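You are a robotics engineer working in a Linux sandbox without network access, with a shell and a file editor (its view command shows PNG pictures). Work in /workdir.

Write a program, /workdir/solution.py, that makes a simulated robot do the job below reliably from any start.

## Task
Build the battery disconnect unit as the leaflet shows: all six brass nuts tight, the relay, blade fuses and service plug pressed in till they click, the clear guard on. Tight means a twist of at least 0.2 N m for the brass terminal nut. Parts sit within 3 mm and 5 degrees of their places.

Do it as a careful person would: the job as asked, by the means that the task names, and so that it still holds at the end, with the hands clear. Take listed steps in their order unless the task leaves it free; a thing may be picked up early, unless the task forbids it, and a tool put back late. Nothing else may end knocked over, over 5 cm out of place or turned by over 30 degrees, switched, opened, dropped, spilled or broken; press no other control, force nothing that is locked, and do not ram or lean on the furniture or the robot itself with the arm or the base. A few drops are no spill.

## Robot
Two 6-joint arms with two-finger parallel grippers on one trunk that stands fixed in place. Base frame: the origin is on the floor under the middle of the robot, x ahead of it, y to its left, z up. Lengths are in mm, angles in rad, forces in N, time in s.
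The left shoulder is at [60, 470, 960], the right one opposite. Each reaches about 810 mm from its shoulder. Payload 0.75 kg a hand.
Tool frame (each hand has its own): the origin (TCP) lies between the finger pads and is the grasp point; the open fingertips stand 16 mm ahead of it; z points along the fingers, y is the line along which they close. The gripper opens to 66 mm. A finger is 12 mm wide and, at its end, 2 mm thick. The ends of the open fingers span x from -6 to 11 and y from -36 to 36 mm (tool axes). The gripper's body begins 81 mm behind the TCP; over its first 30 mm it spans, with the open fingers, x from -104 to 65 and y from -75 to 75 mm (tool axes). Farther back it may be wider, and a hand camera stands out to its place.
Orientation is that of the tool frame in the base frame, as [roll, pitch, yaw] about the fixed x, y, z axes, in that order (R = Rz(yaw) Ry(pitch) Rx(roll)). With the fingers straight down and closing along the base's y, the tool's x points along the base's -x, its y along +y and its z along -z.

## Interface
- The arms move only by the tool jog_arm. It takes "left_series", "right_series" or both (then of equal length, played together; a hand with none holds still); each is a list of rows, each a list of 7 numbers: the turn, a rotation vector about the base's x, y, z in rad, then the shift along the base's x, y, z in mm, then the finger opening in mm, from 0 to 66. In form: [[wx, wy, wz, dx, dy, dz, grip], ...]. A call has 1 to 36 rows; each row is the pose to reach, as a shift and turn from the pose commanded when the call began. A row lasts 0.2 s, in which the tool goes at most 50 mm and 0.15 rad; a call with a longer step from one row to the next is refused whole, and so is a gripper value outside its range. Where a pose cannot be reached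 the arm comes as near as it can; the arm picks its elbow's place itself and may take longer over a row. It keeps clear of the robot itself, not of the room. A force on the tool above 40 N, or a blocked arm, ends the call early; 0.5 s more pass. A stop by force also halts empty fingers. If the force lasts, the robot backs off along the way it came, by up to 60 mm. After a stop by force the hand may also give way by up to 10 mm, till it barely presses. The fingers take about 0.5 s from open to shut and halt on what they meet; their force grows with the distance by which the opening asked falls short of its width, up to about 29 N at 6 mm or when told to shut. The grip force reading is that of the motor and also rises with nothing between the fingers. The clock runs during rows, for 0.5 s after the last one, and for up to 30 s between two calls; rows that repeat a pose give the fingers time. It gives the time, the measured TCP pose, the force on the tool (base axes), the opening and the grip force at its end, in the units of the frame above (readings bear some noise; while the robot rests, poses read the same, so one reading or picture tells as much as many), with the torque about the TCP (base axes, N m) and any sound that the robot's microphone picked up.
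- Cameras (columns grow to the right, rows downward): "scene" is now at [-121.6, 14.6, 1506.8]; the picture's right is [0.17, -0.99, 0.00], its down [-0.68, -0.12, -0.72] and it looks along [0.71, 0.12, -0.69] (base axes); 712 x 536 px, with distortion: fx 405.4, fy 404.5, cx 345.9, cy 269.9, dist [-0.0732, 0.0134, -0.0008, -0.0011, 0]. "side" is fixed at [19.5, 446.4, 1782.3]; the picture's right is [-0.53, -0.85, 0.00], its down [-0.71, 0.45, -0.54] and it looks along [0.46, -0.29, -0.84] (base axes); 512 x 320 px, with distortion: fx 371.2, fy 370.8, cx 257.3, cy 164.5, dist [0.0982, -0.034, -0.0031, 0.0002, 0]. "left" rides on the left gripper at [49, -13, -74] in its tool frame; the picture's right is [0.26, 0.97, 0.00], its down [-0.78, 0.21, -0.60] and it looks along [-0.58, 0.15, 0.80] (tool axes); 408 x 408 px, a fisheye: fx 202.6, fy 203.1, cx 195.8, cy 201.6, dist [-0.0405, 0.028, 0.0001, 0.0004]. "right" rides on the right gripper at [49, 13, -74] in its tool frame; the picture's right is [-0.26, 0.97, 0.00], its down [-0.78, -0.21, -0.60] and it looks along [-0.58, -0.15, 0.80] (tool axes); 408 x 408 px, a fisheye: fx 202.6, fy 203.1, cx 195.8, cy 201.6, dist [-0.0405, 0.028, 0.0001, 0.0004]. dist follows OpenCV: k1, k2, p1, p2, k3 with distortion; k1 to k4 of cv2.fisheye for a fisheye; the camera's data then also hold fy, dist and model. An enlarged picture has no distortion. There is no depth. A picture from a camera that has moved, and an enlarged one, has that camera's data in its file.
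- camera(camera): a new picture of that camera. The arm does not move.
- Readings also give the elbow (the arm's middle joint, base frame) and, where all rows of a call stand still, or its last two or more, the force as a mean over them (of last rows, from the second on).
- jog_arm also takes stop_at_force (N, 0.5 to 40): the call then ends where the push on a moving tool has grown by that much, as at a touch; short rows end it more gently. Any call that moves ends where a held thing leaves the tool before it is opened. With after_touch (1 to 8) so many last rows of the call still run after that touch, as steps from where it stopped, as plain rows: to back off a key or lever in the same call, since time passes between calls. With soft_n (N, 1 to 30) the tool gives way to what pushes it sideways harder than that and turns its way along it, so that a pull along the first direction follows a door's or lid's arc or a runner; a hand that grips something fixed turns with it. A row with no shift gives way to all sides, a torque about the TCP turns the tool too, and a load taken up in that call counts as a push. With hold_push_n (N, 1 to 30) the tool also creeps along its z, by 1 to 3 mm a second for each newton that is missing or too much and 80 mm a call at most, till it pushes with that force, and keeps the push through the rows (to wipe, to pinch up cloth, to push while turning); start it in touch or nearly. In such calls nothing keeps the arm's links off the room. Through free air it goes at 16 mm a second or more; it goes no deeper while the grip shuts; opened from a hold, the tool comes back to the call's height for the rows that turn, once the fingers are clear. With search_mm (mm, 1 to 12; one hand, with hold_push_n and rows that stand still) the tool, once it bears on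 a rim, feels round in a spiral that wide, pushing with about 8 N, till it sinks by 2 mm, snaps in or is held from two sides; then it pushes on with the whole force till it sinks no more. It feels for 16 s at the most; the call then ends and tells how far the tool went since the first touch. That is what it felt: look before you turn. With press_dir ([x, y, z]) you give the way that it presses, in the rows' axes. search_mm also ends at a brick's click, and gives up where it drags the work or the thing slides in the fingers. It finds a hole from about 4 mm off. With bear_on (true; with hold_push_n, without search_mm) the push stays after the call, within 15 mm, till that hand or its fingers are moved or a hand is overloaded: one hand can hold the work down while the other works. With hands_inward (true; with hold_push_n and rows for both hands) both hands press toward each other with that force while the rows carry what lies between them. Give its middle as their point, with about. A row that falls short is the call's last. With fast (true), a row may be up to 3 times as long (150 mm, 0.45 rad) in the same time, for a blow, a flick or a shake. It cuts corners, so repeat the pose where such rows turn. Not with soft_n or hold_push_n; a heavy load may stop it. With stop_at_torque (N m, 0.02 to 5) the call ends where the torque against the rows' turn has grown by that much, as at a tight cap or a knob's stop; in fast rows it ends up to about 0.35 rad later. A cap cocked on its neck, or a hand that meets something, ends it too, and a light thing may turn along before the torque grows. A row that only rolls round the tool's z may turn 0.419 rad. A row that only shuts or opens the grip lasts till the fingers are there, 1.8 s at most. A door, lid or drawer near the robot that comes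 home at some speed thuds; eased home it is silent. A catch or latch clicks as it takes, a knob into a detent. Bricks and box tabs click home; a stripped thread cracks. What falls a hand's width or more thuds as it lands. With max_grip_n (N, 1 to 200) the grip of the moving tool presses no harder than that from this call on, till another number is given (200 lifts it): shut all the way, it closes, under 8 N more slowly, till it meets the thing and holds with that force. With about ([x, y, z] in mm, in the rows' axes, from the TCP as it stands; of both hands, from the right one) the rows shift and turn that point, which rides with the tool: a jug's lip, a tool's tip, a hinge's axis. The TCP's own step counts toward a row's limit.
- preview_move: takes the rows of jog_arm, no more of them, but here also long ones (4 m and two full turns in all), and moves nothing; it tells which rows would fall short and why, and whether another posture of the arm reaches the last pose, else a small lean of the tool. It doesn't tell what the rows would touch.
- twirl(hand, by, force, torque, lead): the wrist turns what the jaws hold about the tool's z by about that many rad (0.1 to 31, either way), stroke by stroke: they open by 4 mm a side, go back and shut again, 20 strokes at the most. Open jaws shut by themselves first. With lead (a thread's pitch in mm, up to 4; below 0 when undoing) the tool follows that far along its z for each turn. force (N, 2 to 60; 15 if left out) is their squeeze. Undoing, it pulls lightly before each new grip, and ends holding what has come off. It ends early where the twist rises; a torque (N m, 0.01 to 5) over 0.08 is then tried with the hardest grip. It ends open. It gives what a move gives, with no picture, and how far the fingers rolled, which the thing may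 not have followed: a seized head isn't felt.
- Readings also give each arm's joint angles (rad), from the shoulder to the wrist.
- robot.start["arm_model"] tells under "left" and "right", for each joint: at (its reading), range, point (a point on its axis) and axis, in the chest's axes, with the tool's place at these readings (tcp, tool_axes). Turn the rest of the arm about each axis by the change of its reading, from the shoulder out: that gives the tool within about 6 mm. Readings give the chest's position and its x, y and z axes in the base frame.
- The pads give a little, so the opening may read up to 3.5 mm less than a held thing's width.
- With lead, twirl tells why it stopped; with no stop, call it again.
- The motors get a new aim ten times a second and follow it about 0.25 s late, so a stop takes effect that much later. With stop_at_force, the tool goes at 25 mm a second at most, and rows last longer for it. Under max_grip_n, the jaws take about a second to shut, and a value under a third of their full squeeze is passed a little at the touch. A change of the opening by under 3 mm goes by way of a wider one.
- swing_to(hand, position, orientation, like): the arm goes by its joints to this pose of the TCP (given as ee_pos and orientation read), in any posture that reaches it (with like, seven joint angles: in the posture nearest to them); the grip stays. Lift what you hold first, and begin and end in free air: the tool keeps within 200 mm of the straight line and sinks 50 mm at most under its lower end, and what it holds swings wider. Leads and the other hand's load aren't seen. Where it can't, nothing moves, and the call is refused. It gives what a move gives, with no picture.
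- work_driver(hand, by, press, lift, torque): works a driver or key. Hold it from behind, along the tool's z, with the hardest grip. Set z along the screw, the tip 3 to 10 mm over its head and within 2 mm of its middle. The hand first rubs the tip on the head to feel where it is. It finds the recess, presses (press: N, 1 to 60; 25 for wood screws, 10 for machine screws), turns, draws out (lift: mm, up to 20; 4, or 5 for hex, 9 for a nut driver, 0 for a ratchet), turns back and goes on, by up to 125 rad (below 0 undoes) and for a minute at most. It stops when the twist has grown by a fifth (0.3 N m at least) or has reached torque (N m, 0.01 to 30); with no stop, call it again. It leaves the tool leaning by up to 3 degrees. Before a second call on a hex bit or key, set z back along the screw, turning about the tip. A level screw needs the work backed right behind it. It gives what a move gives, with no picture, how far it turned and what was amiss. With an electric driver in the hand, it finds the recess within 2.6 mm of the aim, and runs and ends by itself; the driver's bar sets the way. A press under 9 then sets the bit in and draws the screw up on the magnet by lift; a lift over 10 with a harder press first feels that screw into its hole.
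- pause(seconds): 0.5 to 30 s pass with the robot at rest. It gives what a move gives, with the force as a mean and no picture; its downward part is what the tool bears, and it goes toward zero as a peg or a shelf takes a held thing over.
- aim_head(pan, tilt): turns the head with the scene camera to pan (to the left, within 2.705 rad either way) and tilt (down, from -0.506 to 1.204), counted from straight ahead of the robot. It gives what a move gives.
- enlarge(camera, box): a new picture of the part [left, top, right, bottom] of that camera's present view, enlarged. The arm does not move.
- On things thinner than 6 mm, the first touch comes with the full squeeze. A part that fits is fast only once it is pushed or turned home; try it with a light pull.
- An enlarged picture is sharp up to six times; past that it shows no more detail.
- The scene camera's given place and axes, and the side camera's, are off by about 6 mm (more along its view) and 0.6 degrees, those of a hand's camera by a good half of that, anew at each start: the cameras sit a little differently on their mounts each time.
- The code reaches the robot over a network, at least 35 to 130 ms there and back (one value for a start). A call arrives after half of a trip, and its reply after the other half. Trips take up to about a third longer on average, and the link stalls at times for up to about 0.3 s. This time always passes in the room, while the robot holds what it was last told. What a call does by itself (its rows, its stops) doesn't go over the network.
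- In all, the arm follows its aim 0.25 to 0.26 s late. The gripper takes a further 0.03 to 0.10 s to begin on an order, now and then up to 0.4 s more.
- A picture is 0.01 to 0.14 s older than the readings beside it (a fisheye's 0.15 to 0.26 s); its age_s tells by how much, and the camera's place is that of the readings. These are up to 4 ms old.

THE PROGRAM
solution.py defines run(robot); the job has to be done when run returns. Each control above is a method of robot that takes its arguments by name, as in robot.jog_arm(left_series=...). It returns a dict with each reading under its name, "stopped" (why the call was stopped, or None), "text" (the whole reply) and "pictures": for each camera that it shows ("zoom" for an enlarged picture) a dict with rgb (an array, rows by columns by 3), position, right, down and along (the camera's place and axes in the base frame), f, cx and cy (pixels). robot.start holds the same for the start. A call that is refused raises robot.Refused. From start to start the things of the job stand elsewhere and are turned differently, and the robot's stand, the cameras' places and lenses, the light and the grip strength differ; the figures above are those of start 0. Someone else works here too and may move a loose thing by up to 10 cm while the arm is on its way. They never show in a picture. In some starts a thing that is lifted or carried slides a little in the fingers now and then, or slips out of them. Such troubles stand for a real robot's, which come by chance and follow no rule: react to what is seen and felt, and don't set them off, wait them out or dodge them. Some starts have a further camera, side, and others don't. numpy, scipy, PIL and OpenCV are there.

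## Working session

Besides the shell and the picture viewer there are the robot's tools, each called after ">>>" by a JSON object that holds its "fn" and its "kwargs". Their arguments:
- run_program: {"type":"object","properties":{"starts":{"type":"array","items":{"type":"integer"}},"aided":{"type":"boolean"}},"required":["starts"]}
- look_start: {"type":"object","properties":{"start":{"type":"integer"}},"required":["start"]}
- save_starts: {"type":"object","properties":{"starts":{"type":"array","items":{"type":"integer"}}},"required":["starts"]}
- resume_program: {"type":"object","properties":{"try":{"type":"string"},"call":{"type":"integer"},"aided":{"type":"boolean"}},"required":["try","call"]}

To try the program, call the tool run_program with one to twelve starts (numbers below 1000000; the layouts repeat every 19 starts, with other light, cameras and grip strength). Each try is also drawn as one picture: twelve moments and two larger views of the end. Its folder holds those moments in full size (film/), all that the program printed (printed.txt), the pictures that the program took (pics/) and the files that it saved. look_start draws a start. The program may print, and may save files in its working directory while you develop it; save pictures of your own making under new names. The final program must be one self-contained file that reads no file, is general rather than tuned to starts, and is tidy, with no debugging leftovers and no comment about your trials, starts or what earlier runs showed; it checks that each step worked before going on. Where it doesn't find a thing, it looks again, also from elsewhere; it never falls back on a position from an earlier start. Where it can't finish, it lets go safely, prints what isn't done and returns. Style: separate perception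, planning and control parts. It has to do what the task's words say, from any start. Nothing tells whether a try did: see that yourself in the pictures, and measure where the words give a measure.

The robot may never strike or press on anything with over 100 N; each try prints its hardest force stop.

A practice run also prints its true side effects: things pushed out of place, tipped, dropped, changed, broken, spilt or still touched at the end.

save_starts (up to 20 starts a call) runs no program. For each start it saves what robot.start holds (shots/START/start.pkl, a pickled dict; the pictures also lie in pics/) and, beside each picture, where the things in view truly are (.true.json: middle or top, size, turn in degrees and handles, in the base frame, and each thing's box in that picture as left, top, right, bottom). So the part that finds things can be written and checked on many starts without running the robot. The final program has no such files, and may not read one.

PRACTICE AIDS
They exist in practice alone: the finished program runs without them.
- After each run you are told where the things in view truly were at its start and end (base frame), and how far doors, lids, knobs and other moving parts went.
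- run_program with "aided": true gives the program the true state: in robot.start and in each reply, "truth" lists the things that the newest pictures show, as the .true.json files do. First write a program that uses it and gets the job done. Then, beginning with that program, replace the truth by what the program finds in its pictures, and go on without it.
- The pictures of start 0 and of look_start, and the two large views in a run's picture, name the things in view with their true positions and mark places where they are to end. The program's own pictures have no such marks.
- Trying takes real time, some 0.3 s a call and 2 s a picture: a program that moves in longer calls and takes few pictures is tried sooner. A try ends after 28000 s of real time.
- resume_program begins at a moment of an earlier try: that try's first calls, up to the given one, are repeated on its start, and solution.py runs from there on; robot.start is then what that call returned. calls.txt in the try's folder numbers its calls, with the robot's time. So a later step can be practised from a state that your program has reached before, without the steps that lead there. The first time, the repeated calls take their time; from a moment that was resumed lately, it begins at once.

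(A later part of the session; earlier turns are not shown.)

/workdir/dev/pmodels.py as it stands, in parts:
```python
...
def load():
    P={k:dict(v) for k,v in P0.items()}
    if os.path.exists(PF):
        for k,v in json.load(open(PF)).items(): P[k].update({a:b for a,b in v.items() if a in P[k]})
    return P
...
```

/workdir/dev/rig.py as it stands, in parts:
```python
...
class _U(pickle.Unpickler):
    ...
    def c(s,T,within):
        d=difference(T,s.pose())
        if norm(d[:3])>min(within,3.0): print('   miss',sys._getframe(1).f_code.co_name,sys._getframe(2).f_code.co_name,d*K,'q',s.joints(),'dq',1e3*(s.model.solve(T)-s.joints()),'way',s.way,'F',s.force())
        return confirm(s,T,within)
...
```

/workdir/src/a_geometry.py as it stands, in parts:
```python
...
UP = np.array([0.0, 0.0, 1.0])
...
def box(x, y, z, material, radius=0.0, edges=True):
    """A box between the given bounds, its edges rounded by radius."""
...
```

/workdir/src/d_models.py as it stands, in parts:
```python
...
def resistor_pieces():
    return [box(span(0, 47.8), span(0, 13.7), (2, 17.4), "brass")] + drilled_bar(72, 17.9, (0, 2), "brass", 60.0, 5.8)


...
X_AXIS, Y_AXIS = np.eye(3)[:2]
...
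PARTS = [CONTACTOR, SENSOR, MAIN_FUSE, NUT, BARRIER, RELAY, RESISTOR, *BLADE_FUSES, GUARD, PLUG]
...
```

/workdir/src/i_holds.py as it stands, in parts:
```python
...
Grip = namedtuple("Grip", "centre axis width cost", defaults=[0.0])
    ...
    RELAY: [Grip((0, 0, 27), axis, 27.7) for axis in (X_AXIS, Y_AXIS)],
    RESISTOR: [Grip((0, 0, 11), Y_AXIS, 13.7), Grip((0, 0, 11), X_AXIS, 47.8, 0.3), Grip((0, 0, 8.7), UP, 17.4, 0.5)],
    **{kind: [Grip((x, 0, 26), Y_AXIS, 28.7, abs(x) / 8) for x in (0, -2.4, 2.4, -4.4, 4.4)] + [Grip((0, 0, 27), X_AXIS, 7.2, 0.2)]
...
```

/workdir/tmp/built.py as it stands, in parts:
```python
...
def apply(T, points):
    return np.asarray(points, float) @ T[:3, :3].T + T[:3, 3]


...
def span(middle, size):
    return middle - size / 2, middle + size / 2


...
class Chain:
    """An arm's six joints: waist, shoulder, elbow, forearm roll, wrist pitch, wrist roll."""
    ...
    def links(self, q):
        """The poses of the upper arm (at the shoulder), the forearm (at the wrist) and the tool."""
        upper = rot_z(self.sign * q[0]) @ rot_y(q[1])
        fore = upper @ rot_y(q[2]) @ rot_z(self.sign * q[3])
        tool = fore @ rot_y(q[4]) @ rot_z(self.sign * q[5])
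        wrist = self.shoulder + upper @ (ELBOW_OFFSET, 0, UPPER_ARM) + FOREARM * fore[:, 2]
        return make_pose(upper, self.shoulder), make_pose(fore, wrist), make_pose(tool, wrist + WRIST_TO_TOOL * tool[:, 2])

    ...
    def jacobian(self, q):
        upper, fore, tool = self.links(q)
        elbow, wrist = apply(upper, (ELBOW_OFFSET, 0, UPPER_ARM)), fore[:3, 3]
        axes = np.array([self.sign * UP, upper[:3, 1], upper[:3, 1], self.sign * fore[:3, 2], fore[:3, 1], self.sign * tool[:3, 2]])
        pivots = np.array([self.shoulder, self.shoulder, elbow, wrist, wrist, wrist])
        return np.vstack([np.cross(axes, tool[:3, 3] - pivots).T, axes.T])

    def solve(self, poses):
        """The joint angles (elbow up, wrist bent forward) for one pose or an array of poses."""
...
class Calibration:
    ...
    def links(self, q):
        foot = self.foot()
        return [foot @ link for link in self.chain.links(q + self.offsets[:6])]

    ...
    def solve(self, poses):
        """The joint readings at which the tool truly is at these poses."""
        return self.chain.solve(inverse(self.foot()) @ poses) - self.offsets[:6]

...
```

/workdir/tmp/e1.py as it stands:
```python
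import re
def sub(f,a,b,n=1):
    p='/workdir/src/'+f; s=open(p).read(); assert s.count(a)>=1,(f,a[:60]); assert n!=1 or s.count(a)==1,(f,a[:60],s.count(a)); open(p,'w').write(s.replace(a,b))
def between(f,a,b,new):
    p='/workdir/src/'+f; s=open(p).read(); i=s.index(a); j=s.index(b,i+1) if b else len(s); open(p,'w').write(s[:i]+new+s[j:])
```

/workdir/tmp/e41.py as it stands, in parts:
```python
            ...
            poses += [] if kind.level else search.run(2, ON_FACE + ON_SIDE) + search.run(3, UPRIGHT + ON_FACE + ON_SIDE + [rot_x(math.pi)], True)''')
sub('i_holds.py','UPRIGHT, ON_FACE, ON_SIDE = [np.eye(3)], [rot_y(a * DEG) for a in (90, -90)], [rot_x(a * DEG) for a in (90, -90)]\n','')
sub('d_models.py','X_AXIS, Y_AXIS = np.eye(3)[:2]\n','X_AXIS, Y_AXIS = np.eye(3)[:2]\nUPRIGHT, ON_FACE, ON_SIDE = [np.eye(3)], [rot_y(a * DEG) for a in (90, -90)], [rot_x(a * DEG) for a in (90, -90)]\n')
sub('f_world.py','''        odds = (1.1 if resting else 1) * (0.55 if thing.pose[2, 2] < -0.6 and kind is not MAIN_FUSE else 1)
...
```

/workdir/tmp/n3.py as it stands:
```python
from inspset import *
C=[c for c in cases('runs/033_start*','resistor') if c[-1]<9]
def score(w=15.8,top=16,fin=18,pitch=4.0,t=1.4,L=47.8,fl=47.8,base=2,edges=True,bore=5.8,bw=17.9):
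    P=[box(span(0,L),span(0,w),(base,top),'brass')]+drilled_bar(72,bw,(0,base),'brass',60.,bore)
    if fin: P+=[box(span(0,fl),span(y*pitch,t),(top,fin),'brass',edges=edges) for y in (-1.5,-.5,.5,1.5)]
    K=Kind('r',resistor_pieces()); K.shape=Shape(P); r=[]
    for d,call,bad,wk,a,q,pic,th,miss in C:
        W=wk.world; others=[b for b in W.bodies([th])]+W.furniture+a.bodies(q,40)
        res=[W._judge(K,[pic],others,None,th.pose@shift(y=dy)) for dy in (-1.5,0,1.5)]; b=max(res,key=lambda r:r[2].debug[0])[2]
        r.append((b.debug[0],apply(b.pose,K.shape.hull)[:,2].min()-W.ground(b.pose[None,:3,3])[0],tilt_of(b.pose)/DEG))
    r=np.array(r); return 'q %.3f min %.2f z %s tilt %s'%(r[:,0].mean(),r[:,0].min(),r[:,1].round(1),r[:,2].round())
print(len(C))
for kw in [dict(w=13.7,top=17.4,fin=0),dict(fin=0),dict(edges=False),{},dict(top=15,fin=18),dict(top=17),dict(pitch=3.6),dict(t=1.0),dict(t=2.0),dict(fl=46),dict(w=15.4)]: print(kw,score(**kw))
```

View /workdir/tmp/a.png

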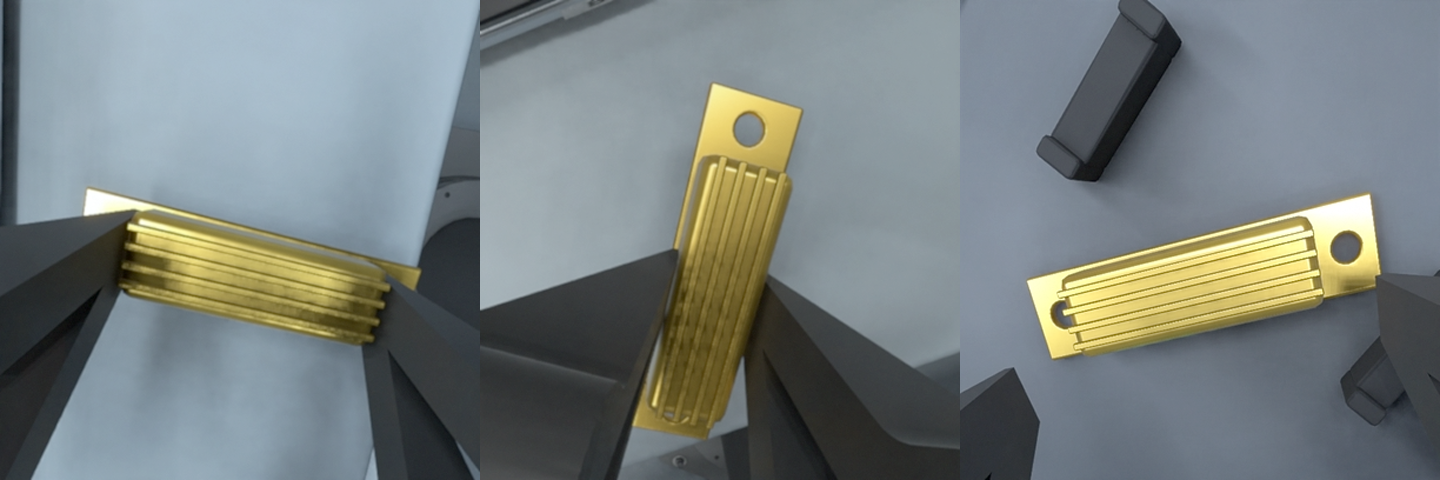

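```bash
cd /workdir && grep -n "^def box" -A14 src/a_geometry.py | cut -c1-180; sed -i "s/P=\[box(span(0,L),span(0,w),(base,top),'brass')\]/P=[box(span(0,L),span(0,w),(base-r0,top),'brass',r0,edges=be)]/; s/bw=17.9):/bw=17.9,r0=2.5,be=True):/; s/^for kw in .*:  *print/for kw in [dict(fin=0,top=17),dict(pitch=3.3,t=1),dict(pitch=3.5,t=1),dict(pitch=3.3,t=1,be=False),dict(pitch=3.5,t=1,be=False),dict(pitch=3.3,t=1,top=17),dict(pitch=3.3,t=1,top=16,fin=17.5,be=False),dict(pitch=3.3,t=1,edges=False),dict(pitch=3.3,t=1,edges=False,be=False)]: print/" tmp/n3.py; ./py tmp/n3.py
```

```text
164:def box(x, y, z, material, radius=0.0, edges=True):
165-    """A box between the given bounds, its edges rounded by radius."""
166-    low, high = np.array([x, y, z], float).T
167-    signs = np.array(list(itertools.product((-1, 1), repeat=3)))
168-    middle, half = (low + high) / 2, (high - low) / 2
169-    if not radius:
170-        return Piece(middle + signs * half, material, edges=edges)
171-    cuts = 0.586 * radius * (1 - np.eye(3))
172-    return Piece(np.vstack([middle + signs * (half - cut) for cut in cuts]), material, edges=edges)
173-
174-
175-def span(middle, size):
176-    return middle - size / 2, middle + size / 2
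177-
178-
4
{'fin': 0, 'top': 17} q 0.507 min 0.47 z [-0.  -0.4  0.9 -0.8] tilt [2. 1. 1. 6.]
{'pitch': 3.3, 't': 1} q 0.475 min 0.45 z [ 0.1 -0.   3.9 -1.2] tilt [1. 0. 7. 6.]
{'pitch': 3.5, 't': 1} q 0.482 min 0.39 z [-0.2 -0.8  1.7  0.9] tilt [3. 1. 2. 3.]
{'pitch': 3.3, 't': 1, 'be': False} q 0.393 min 0.29 z [-1.1 -1.2 -0.9 -1. ] tilt [11.  3. 10.  6.]
{'pitch': 3.5, 't': 1, 'be': False} q 0.441 min 0.34 z [-0.5 -2.5 -2.  -1.1] tilt [ 6.  2. 14.  6.]
{'pitch': 3.3, 't': 1, 'top': 17} q 0.472 min 0.45 z [-0.1 -0.3  3.4  1.6] tilt [1. 0. 7. 5.]
{'pitch': 3.3, 't': 1, 'top': 16, 'fin': 17.5, 'be': False} q 0.409 min 0.32 z [ -0.7  -1.4 -12.7  -0.2] tilt [ 7.  1. 29.  5.]
{'pitch': 3.3, 't': 1, 'edges': False} q 0.538 min 0.49 z [ 0.1 -1.6  1.2  1.1] tilt [2. 1. 1. 2.]
{'pitch': 3.3, 't': 1, 'edges': False, 'be': False} q 0.520 min 0.49 z [-1.3 -2.  -0.1 -0.8] tilt [5. 2. 4. 4.]
```

```bash
cd /workdir && cat > tmp/ed.py <<'EOF'
from e1 import *
sub('d_models.py','''    return [box(span(0, 47.8), span(0, 13.7), (2, 17.4), "brass")] + drilled_bar''','''    pieces = [box(span(0, 47.8), span(0, 15.8), (0.1, 16), "brass", 2.5), box(span(0, 47.8), span(0, 11), (16, 17.8), "brass", edges=False)]
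    return pieces + drilled_bar''')
sub('i_holds.py','Grip((0, 0, 11), Y_AXIS, 13.7), Grip((0, 0, 11), X_AXIS, 47.8, 0.3), Grip((0, 0, 8.7), UP, 17.4, 0.5)','Grip((0, 0, 11), Y_AXIS, 15.8), Grip((0, 0, 11), X_AXIS, 47.8, 0.3), Grip((0, 0, 8.9), UP, 17.8, 0.5)')
EOF
cd tmp && python3 ed.py && cd .. && ./py tmp/w2.py | cut -c1-190 | head -34; cat > tmp/w4.py <<'EOF'
from rig import *
ch={s:Chain(s) for s in SIDES}
L=[]
for f in sorted(glob.glob('runs/033_start*/log.pkl')):
    for e in pickle.load(open(f,'rb')):
        if not e['stop'] and e['who'][0]=='glide': e['s']=int(f.split('start')[1].split('/')[0]); L.append(e)
W={k.name:k.weight for k in PARTS}; W.update({'main fuse':1.2,'current sensor':.8,'barrier plate':.6,'guard':2.2,'nut':.4,None:0})
def loads(c,q,w):
    upper,fore,tool=c.links(q); J=c.jacobian(q)
    elbow=apply(upper,(ELBOW_OFFSET,0,UPPER_ARM)); wrist=fore[:3,3]; hand=tool[:3,3]-100*tool[:3,2]
    def tq(p,upto):
        t=J[2]+np.cross(J[3:].T,p-tool[:3,3])[:,2]; t[upto:]=0; return t/100
    return np.array([tq(elbow,2),tq(wrist,3),tq(hand,6),w*tq(tool[:3,3],6)]).T
for e in L: e['G']=loads(ch[e['side']],e['q'],W[e['held']]); e['y']=1e3*(e['command']-e['q'])
from scipy.optimize import least_squares
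for j in range(6):
    E=[e for e in L if abs(e['target'][j]-e['q0'][j])>0.02]
    G=np.array([e['G'][j] for e in E]); y=np.array([e['y'][j] for e in E]); w=np.array([e['way'][j] for e in E])
    f=lambda p:p[0]+G@p[1:5]+w*(p[5]+p[6]*np.abs(G@p[1:5]))-y
    p=least_squares(lambda p:np.r_[f(p),.1*(p-[0,1,1,1,.5,3,.5])],[0,1,1,1,.5,3,.5],loss='soft_l1').x; r=f(p)
    key=np.array([e['s']*2+(e['side']=='left') for e in E]); r2=r.copy(); co=[]
    for k in np.unique(key):
        m=key==k; A=np.c_[np.ones(m.sum()),w[m],G[m]@p[1:5],w[m]*np.abs(G[m]@p[1:5])]; c=np.linalg.solve(A.T@A+np.diag([1,1,100,100]),A.T@r[m]); r2[m]-=A@c; co.append(c)
    old=1e3*np.array([e['target'][j]-e['q'][j] for e in E])
    print(j,len(E),p,'sd old %.2f global %.2f per arm %.2f'%(np.sqrt((old**2).mean()),r.std(),r2.std()),'spread',np.std(co,0))
EOF
./py tmp/w4.py
```

```text
[('glide travel', 1558), ('_stroke screw', 776), ('settle _stroke', 684), ('glide back_off', 589), ('enter seat', 257), ('settle take', 251), ('glide take', 216), ('glide aim', 162), ('glide
glide travel 0.0           n  54 dz   0.6+-1.5  xy 1.8 | r mean [ 0.4 -3.1  4.6  3.4 -0.6 -1.4] sd [1.8 5.4 9.4 5.1 5.9 5.4] r*way [ 0.4 -3.2 -4.9  2.2 -0.7  2.8]
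glide travel 1.0           n 254 dz   0.2+-1.4  xy 1.6 | r mean [ 0.6 -0.2  0.4  0.  -0.6  0.1] sd [2.1 4.4 8.1 5.4 6.5 5.8] r*way [ 1.  -0.3 -0.6  2.5  0.4  2.6]
glide travel 1.3           n1026 dz  -0.3+-1.5  xy 1.5 | r mean [-0.6  0.9  0.9  1.   0.3 -0.9] sd [4.1 4.5 5.2 6.7 5.1 8.2] r*way [ 1.6 -1.6  0.4  2.   0.9  2.9]
glide take 0.0             n  11 dz   0.4+-0.7  xy 1.3 | r mean [-0.3  0.5 -1.8  0.3  1.3 -0.1] sd [1.3 4.3 8.4 6.5 5.5 6.6] r*way [-0.1  0.5 -1.3  1.1  1.6  0.4]
glide take 1.0             n  55 dz   0.1+-1.1  xy 1.3 | r mean [ 0.2 -0.5  1.1  0.7 -0.7  0.1] sd [1.7 4.7 7.2 6.5 5.1 6.7] r*way [ 0.6 -1.  -1.1  1.7  1.   0.2]
glide take 1.3             n 150 dz   0.1+-1.1  xy 1.5 | r mean [-0.1 -0.3  1.3  1.9 -0.6 -2.3] sd [2.6 3.3 4.2 5.5 4.4 5.5] r*way [ 0.8 -0.4  0.2  3.2  0.6  1.7]
glide back_off 0.0         n  44 dz   1.4+-3.0  xy 1.3 | r mean [ 0.  -2.8  1.2  1.3  1.3  2.1] sd [1.3 4.8 7.5 3.4 5.2 5.2] r*way [ 0.1  2.8 -0.1  0.   1.3 -2.2]
glide back_off 1.0         n 109 dz   0.7+-1.5  xy 1.2 | r mean [-0.3 -1.2 -0.  -0.3  1.2  0.5] sd [1.7 4.8 6.7 3.5 4.9 4.3] r*way [ 0.1  1.2  1.4 -0.4  1.8 -0.4]
glide back_off 1.3         n 219 dz   0.7+-1.6  xy 1.1 | r mean [ 0.  -1.8  0.7 -0.2  1.   0.7] sd [1.8 4.1 4.8 5.6 4.9 6.8] r*way [ 0.3  1.8 -0.2  0.8  1.   1.1]
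glide screw 0.0            n  42 dz   1.0+-2.0  xy 1.5 | r mean [-0.1 -2.   0.8  2.2  0.6  2. ] sd [1.9 5.6 9.6 4.7 6.6 6.1] r*way [ 0.3 -2.  -0.   3.   2.   2.5]
glide screw 1.0            n  29 dz  -0.3+-1.8  xy 1.5 | r mean [ 0.1  1.2 -0.7 -1.   0.3  0.3] sd [1.7 5.4 8.9 3.4 5.8 4. ] r*way [-0.4  1.2 -0.6  1.7 -0.3  1.4]
glide screw 1.3            n   7 dz  -0.8+-0.8  xy 1.1 | r mean [-0.6  1.4  0.4  1.2 -1.5 -2. ] sd [1.7 1.7 5.1 2.4 4.6 3.6] r*way [ 0.7  1.4  0.4  1.3  1.5 -0. ]
settle take 0.0            n  13 dz   0.1+-0.9  xy 1.3 | r mean [-0.2 -1.5  3.5 -1.3  0.3  1.7] sd [1.2 3.9 9.3 6.3 7.1 6.1] r*way [0.8 1.4 2.3 3.5 1.3 2.7]
settle take 1.0            n  68 dz   1.6+-2.5  xy 1.6 | r mean [-0.1 -3.8  2.   0.2  0.9  0.5] sd [1.7 6.9 9.1 5.9 5.2 6.9] r*way [0.9 5.5 3.7 3.3 1.1 3.2]
settle take 1.3            n 170 dz   0.2+-2.3  xy 2.3 | r mean [ 0.4 -1.   2.3  1.   0.3 -1.1] sd [4.3 5.5 4.5 5.8 5.3 6.4] r*way [2.5 2.7 2.1 3.7 2.  3.5]
settle _stroke 0.0         n 333 dz   0.7+-2.2  xy 1.8 | r mean [-0.4 -2.7  3.8  4.  -1.4 -0.2] sd [ 2.3  5.6 10.8  5.3  7.4  7.4] r*way [1.  3.2 6.4 4.9 3.2 4.6]
settle _stroke 1.0         n 307 dz   1.0+-2.2  xy 1.7 | r mean [ 0.6 -2.   1.  -1.  -0.3  2.2] sd [2.1 5.4 8.6 4.1 5.6 5.1] r*way [1.3 3.5 3.3 2.1 0.7 3. ]
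settle _stroke 1.3         n  44 dz  -0.9+-1.3  xy 1.6 | r mean [ 0.   1.   1.5  0.9 -0.4 -0.2] sd [1.9 2.8 6.4 2.2 4.6 2.9] r*way [1.1 0.6 2.8 1.5 0.7 0.7]
_stroke screw 0.0          n 404 dz   0.3+-1.2  xy 1.2 | r mean [-0.6  0.2 -0.7  2.6  2.2 -1.1] sd [ 1.8  5.3 10.1  5.   6.9  5.8] r*way [ 0.8 -0.1  0.3  3.3  1.9  2.4]
_stroke screw 1.0          n 349 dz   0.6+-1.4  xy 1.0 | r mean [ 0.6 -0.2 -1.5 -1.5  1.8  2.4] sd [1.8 3.8 5.5 4.1 4.4 5.7] r*way [ 1.3 -1.6 -2.   2.3 -0.7  4.7]
_stroke screw 1.3          n  23 dz  -0.4+-1.1  xy 1.3 | r mean [-0.5  1.2 -0.7  1.3  1.2  0.6] sd [1.8 1.7 6.  2.3 4.7 4.6] r*way [ 0.  -1.1 -0.6 -0.  -1.1  2.7]
contactor                  n  97 dz   1.0+-5.2  xy 1.9 | r mean [ 0.3 -3.4  4.2  1.5  0.4  0.9] sd [1.6 8.7 5.2 5.5 4.6 4.8] r*way [-0.1  4.6 -1.3  1.2  0.3  0.7]
current sensor             n  46 dz   1.4+-2.1  xy 1.6 | r mean [ 0.3 -2.2  0.   0.8  1.5  0.1] sd [1.6 4.6 6.1 5.3 5.7 5.2] r*way [ 0.4  1.6 -0.2  2.1  1.2  1.9]
main fuse                  n  57 dz   2.6+-2.3  xy 1.5 | r mean [ 0.2 -4.9  0.9 -0.4 -0.9  2.3] sd [1.7 5.4 6.2 6.2 4.8 7.6] r*way [ 0.4  1.6 -0.3  2.   1.2 -0.1]
nut                        n 224 dz   0.3+-3.2  xy 16.4 | r mean [-1.4 -1.4  1.7 -1.3  0.6  6.5] sd [19.8  9.1 24.1 21.5  7.5 82.8] r*way [1.5 0.9 1.  2.9 0.9 7.7]
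barrier plate              n  27 dz   1.3+-1.8  xy 1.6 | r mean [-0.9 -3.5  2.8  2.4  3.8 -4.9] sd [2.  5.6 7.3 5.  6.1 5.5] r*way [0.7 1.5 0.6 1.6 3.9 0.9]
relay                      n  63 dz   0.3+-1.5  xy 1.1 | r mean [-0.1 -0.4  0.3  1.   0.1 -0.1] sd [1.6 3.  4.5 4.6 3.7 4.7] r*way [-0.   1.4 -0.4  2.3  0.9  1.9]
resistor                   n  54 dz  -0.2+-1.8  xy 1.5 | r mean [-0.1 -0.4  2.2 -1.4 -2.5  1.2] sd [1.5 4.7 5.4 3.7 5.9 5. ] r*way [ 0.4  1.3 -0.6  1.7  2.9  1.5]
yellow blade fuse          n  27 dz   0.0+-0.8  xy 0.9 | r mean [-0.4  0.   0.6  2.1  0.6 -1. ] sd [2.1 2.7 3.2 5.3 4.2 6.3] r*way [0.7 0.9 0.6 1.6 1.6 1.7]
green blade fuse           n  28 dz   0.1+-1.3  xy 1.3 | r mean [-0.3 -0.2  0.6 -1.6 -0.3  2.6] sd [1.7 3.6 5.1 5.1 4.9 6.5] r*way [ 0.   0.6 -0.7  0.6  0.6  0.3]
blue blade fuse            n  33 dz   0.2+-1.0  xy 1.1 | r mean [-0.4  0.6 -0.6  2.5  1.2 -0.8] sd [1.7 2.5 4.2 5.5 4.3 6. ] r*way [ 0.4  0.6 -0.7  1.9  1.2  0.5]
guard                      n  15 dz  -0.9+-2.1  xy 1.8 | r mean [-0.9 -1.   5.4  5.6  0.7 -4.5] sd [1.2 4.4 6.5 4.  5.4 5.1] r*way [-0.2  1.2  0.5  2.6 -0.5  1.6]
service plug               n  24 dz   0.1+-1.1  xy 0.8 | r mean [-0.3 -0.4  0.2  0.4 -0.8 -0.6] sd [1.7 3.2 4.2 2.7 4.4 3.7] r*way [ 0.4  1.3  1.1 -0.2  1.7 -0.2]
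0 1817 [-0.21  1.    1.    1.    0.5   2.7   0.5 ] sd old 7.73 global 3.19 per arm 2.98 spread [0.83 0.58 0.   0.  ]
1 2557 [-0.96  2.25  1.08  2.95  0.7   9.66  0.45] sd old 5.41 global 4.25 per arm 3.79 spread [1.75 1.46 0.1  0.05]
2 2196 [-2.6   1.   -0.44  1.62  0.1   7.84 -0.1 ] sd old 9.72 global 6.12 per arm 5.70 spread [1.42 1.6  0.24 0.35]
3 1871 [0.7  1.   1.   6.83 1.22 1.73 0.28] sd old 9.76 global 5.83 per arm 5.60 spread [1.09 0.58 0.34 0.3 ]
4 2514 [-0.03  1.    1.    3.68  1.48  4.14 -0.14] sd old 5.53 global 5.12 per arm 4.84 spread [1.23 0.55 0.4  0.27]
5 2048 [-0.54  1.    1.    1.    0.5   3.41  0.5 ] sd old 28.39 global 7.00 per arm 6.71 spread [1.61 1.01 0.   0.  ]
```

```bash
cd /workdir && cat solution.py | head -60; cut -c1-150 runs/035_start8/printed.txt | grep -v "^ *$" | grep -v "   ! " | head -70
```

```text
import sys; sys.path.insert(0,'/workdir/dev')
from rig import *
class Stop(Exception): pass
def run(robot):
    w=restore(robot,'033_start8/ck_0233*.pkl')
    def halt(*a,**k): raise Stop()
    w.back_off=halt; Arm.settle=lambda *a,**k:None
    try: w.fit(PLACES[0])
    except Stop: pass
    a=w.arms[1]; q0=a.joints()
    def rep(tag,stop):
        q=a.joints(); J=a.chain.jacobian(q); F=a.force(); tq=1e3*np.array(w.link.readings['right_ft_torque'])
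        print(tag,'q',(1e3*q[1:3]).round(0),'c-q',(1e3*(a.command-q))[[1,2,4]].round(0),'z %.0f'%a.pose()[2,3],'|F| %.0f'%norm(F),'tau',(J.T@np.r_[F+2.8*UP,tq]/1e3)[[1,2,4]].round(1),stop and stop[:18])
    def step(ds,de,n=1,tag=''):
        d=np.array([0,ds,de,0,-ds-de,0])*1e-3
        rep(tag,a.send([a.command+d*(k+1)/n for k in range(n)]))
    rep('start',None)
    for k in range(16): step(-10,-1,1,'up')
    for k in range(5): step(10,0,1,'relax')
    for k in range(6): step(0,15,1,'bend')
    for k in range(14): step(-12,12,1,'both')
    a.glide([q0+(0,-0.06,0,0,0.06,0)],30); rep('back',None)
    q=q0+(0,-0.35,0.45,0,-0.1,0); T=a.chain.pose(q+a.lead(q,0))
    r=w.link.call('swing_to',hand='right',position=T[:3,3].tolist(),orientation=Rotation.from_matrix(T[:3,:3]).as_euler('xyz').tolist())
    a.command=q+a.lead(q,0); rep('swing',r['stopped']); print(r['text'][:300])
    print('\n'*3+' '*2500)
   chassis q 0.63 [0.   0.05 0.  ]
[234 407s c2 f1] plan 10.4 (True, 'right')
[237 415s c2 f2] take contactor right off 0.8 0.4 tilt 37 up 0.0
   at grasp [-0.17  0.51  1.86  0.    0.01  0.25] width 41.5 41.4 33.2
start q [1133.  721.] c-q [ -7. -13.   4.] z 790 |F| 4 tau [-4.  -1.9 -0.3] None
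up q [1130.  724.] c-q [-14. -16.   9.] z 790 |F| 20 tau [-0.3  2.6  2.1] None
up q [1131.  717.] c-q [-25. -10.   6.] z 791 |F| 8 tau [-0.1  0.8  0.6] None
up q [1129.  721.] c-q [-33. -15.  17.] z 791 |F| 32 tau [-2.4 -5.8 -4.5] None
up q [1127.  719.] c-q [-41. -15.  19.] z 791 |F| 9 tau [ 1.7 -0.  -0.9] None
up q [1122.  726.] c-q [-46. -22.  24.] z 792 |F| 38 tau [-0.7 -5.8 -5.2] None
up q [1118.  726.] c-q [-52. -23.  17.] z 793 |F| 12 tau [ 4.1  1.4 -0.4] None
up q [1114.  728.] c-q [-58. -26.  18.] z 793 |F| 36 tau [ 0.7 -4.7 -4.8] None
up q [1110.  727.] c-q [-64. -26.  12.] z 795 |F| 32 tau [ 2.8 -2.7 -3.6] None
up q [1110.  721.] c-q [-74. -21.   5.] z 795 |F| 16 tau [ 5.8  1.9 -0.6] None
up q [1106.  723.] c-q [-80. -24.   6.] z 796 |F| 19 tau [ 7.7  3.  -0.3] None
up q [1105.  718.] c-q [-89. -20.   2.] z 797 |F| 22 tau [ 6.4  1.3 -1.4] None
up q [1109.  712.] c-q [-43. -11.  -3.] z 797 |F| 22 tau [-1.3 -3.7 -2.9] stopped in row 1 (
up q [1106.  717.] c-q [-50. -17.   5.] z 797 |F| 13 tau [4.5 4.  1.9] None
up q [1107.  713.] c-q [-61. -14.  10.] z 797 |F| 31 tau [ 1.  -3.8 -4.2] None
up q [1104.  712.] c-q [-68. -15.   9.] z 798 |F| 19 tau [ 3.5 -0.4 -2. ] None
up q [1103.  712.] c-q [-42. -14.  -1.] z 798 |F| 21 tau [-0.9 -3.4 -2.8] stopped in row 1 (
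relax q [1102.  714.] c-q [-32. -15.  -2.] z 799 |F| 6 tau [-0.2 -0.7 -0.4] None
relax q [1101.  715.] c-q [-21. -17.  -3.] z 800 |F| 15 tau [0.2 2.5 2.4] None
relax q [1104.  717.] c-q [-13. -18.  -3.] z 798 |F| 23 tau [0.6 3.9 3.6] None
relax q [1114.  707.] c-q [-14.  -9.  -9.] z 795 |F| 30 tau [0.6 4.9 4.7] None
relax q [1120.  701.] c-q [-10.  -2. -11.] z 794 |F| 23 tau [-2.   2.3  3.1] None
bend q [1120.  714.] c-q [-9. -0.  7.] z 793 |F| 26 tau [-9.5 -9.1 -4.7] None
bend q [1120.  716.] c-q [-10.  13.  -3.] z 793 |F| 21 tau [-9.4 -8.2 -3.9] None
bend q [1119.  723.] c-q [-8. 21. -4.] z 792 |F| 24 tau [-11.   -9.6  -4.6] None
bend q [1112.  741.] c-q [-1. 18.  1.] z 792 |F| 25 tau [-12.2 -10.3  -4.7] None
bend q [1104.  760.] c-q [ 7. 13.  7.] z 792 |F| 28 tau [-13.1 -11.3  -5.3] None
bend q [1099.  775.] c-q [12. 14.  7.] z 792 |F| 26 tau [-14.2 -11.6  -5.2] None
both q [1097.  777.] c-q [ 1. 24. 10.] z 792 |F| 31 tau [-12.5 -11.8  -6. ] None
both q [1090.  789.] c-q [-4. 24. 10.] z 792 |F| 28 tau [-11.2 -10.9  -5.8] None
both q [1085.  796.] c-q [-11.  28.  11.] z 793 |F| 28 tau [-10.2 -10.5  -5.9] None
both q [1068.  823.] c-q [-6. 13. 11.] z 794 |F| 16 tau [-7.9 -7.2 -3.8] None
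both q [1064.  830.] c-q [-13.  19.   6.] z 794 |F| 28 tau [ -9.6 -10.2  -5.5] None
both q [1058.  838.] c-q [-19.  22.   4.] z 794 |F| 27 tau [-8.6 -9.6 -5.3] None
both q [1046.  859.] c-q [-19.  13.   5.] z 794 |F| 28 tau [-8.2 -9.4 -5.1] None
both q [1037.  873.] c-q [-22.  12.   4.] z 795 |F| 31 tau [-7.7 -9.6 -5.4] None
both q [1030.  886.] c-q [-27.  11.   4.] z 795 |F| 30 tau [-5.9 -8.5 -5. ] None
both q [1026.  890.] c-q [-36.  19.   2.] z 795 |F| 28 tau [-5.4 -8.1 -5.1] None
both q [1015.  910.] c-q [-37.  11.   4.] z 795 |F| 29 tau [-5.  -8.  -4.9] None
both q [1006.  926.] c-q [-39.   7.   2.] z 795 |F| 28 tau [-3.2 -6.8 -4.4] None
both q [998. 939.] c-q [-43.   5.   2.] z 795 |F| 29 tau [-3.6 -7.3 -4.7] None
both q [992. 949.] c-q [-50.   8.   0.] z 795 |F| 29 tau [-2.  -6.4 -4.5] None
   miss glide run [-0.29 -0.11 -3.08  0.19  0.11  0.1 ] q [0.14 1.07 0.72 0.12 0.67 3.01] dq [-1.43  3.92  2.3   7.92 -4.15 -6.76] way [-1.  1. -1.  1
back q [1069.  719.] c-q [-16. -18.  -6.] z 828 |F| 24 tau [0.7 3.8 3.3] None
swing q [1060.  826.] c-q [-316.  333. -130.] z 796 |F| 32 tau [3.  6.7 4.5] stopped (right han
clock: 457.2
left_ee_pos: [266.8, 609.2, 1021.2]
left_orientation: [3.137, 0.007, 3.141]
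left_ft_force: [-0.2, -0.8, 0.2]
left_ft_torque: [-0.07, 0.0, 0.01]
left_gripper_width: 36.2
left_finger_force: 0.0
left_joint angles: [-0.592, -0.36, 0.0, 2.066, 0.0, 1.426, -0.593]
left_elbow: [19.7, 440.1, 12
```

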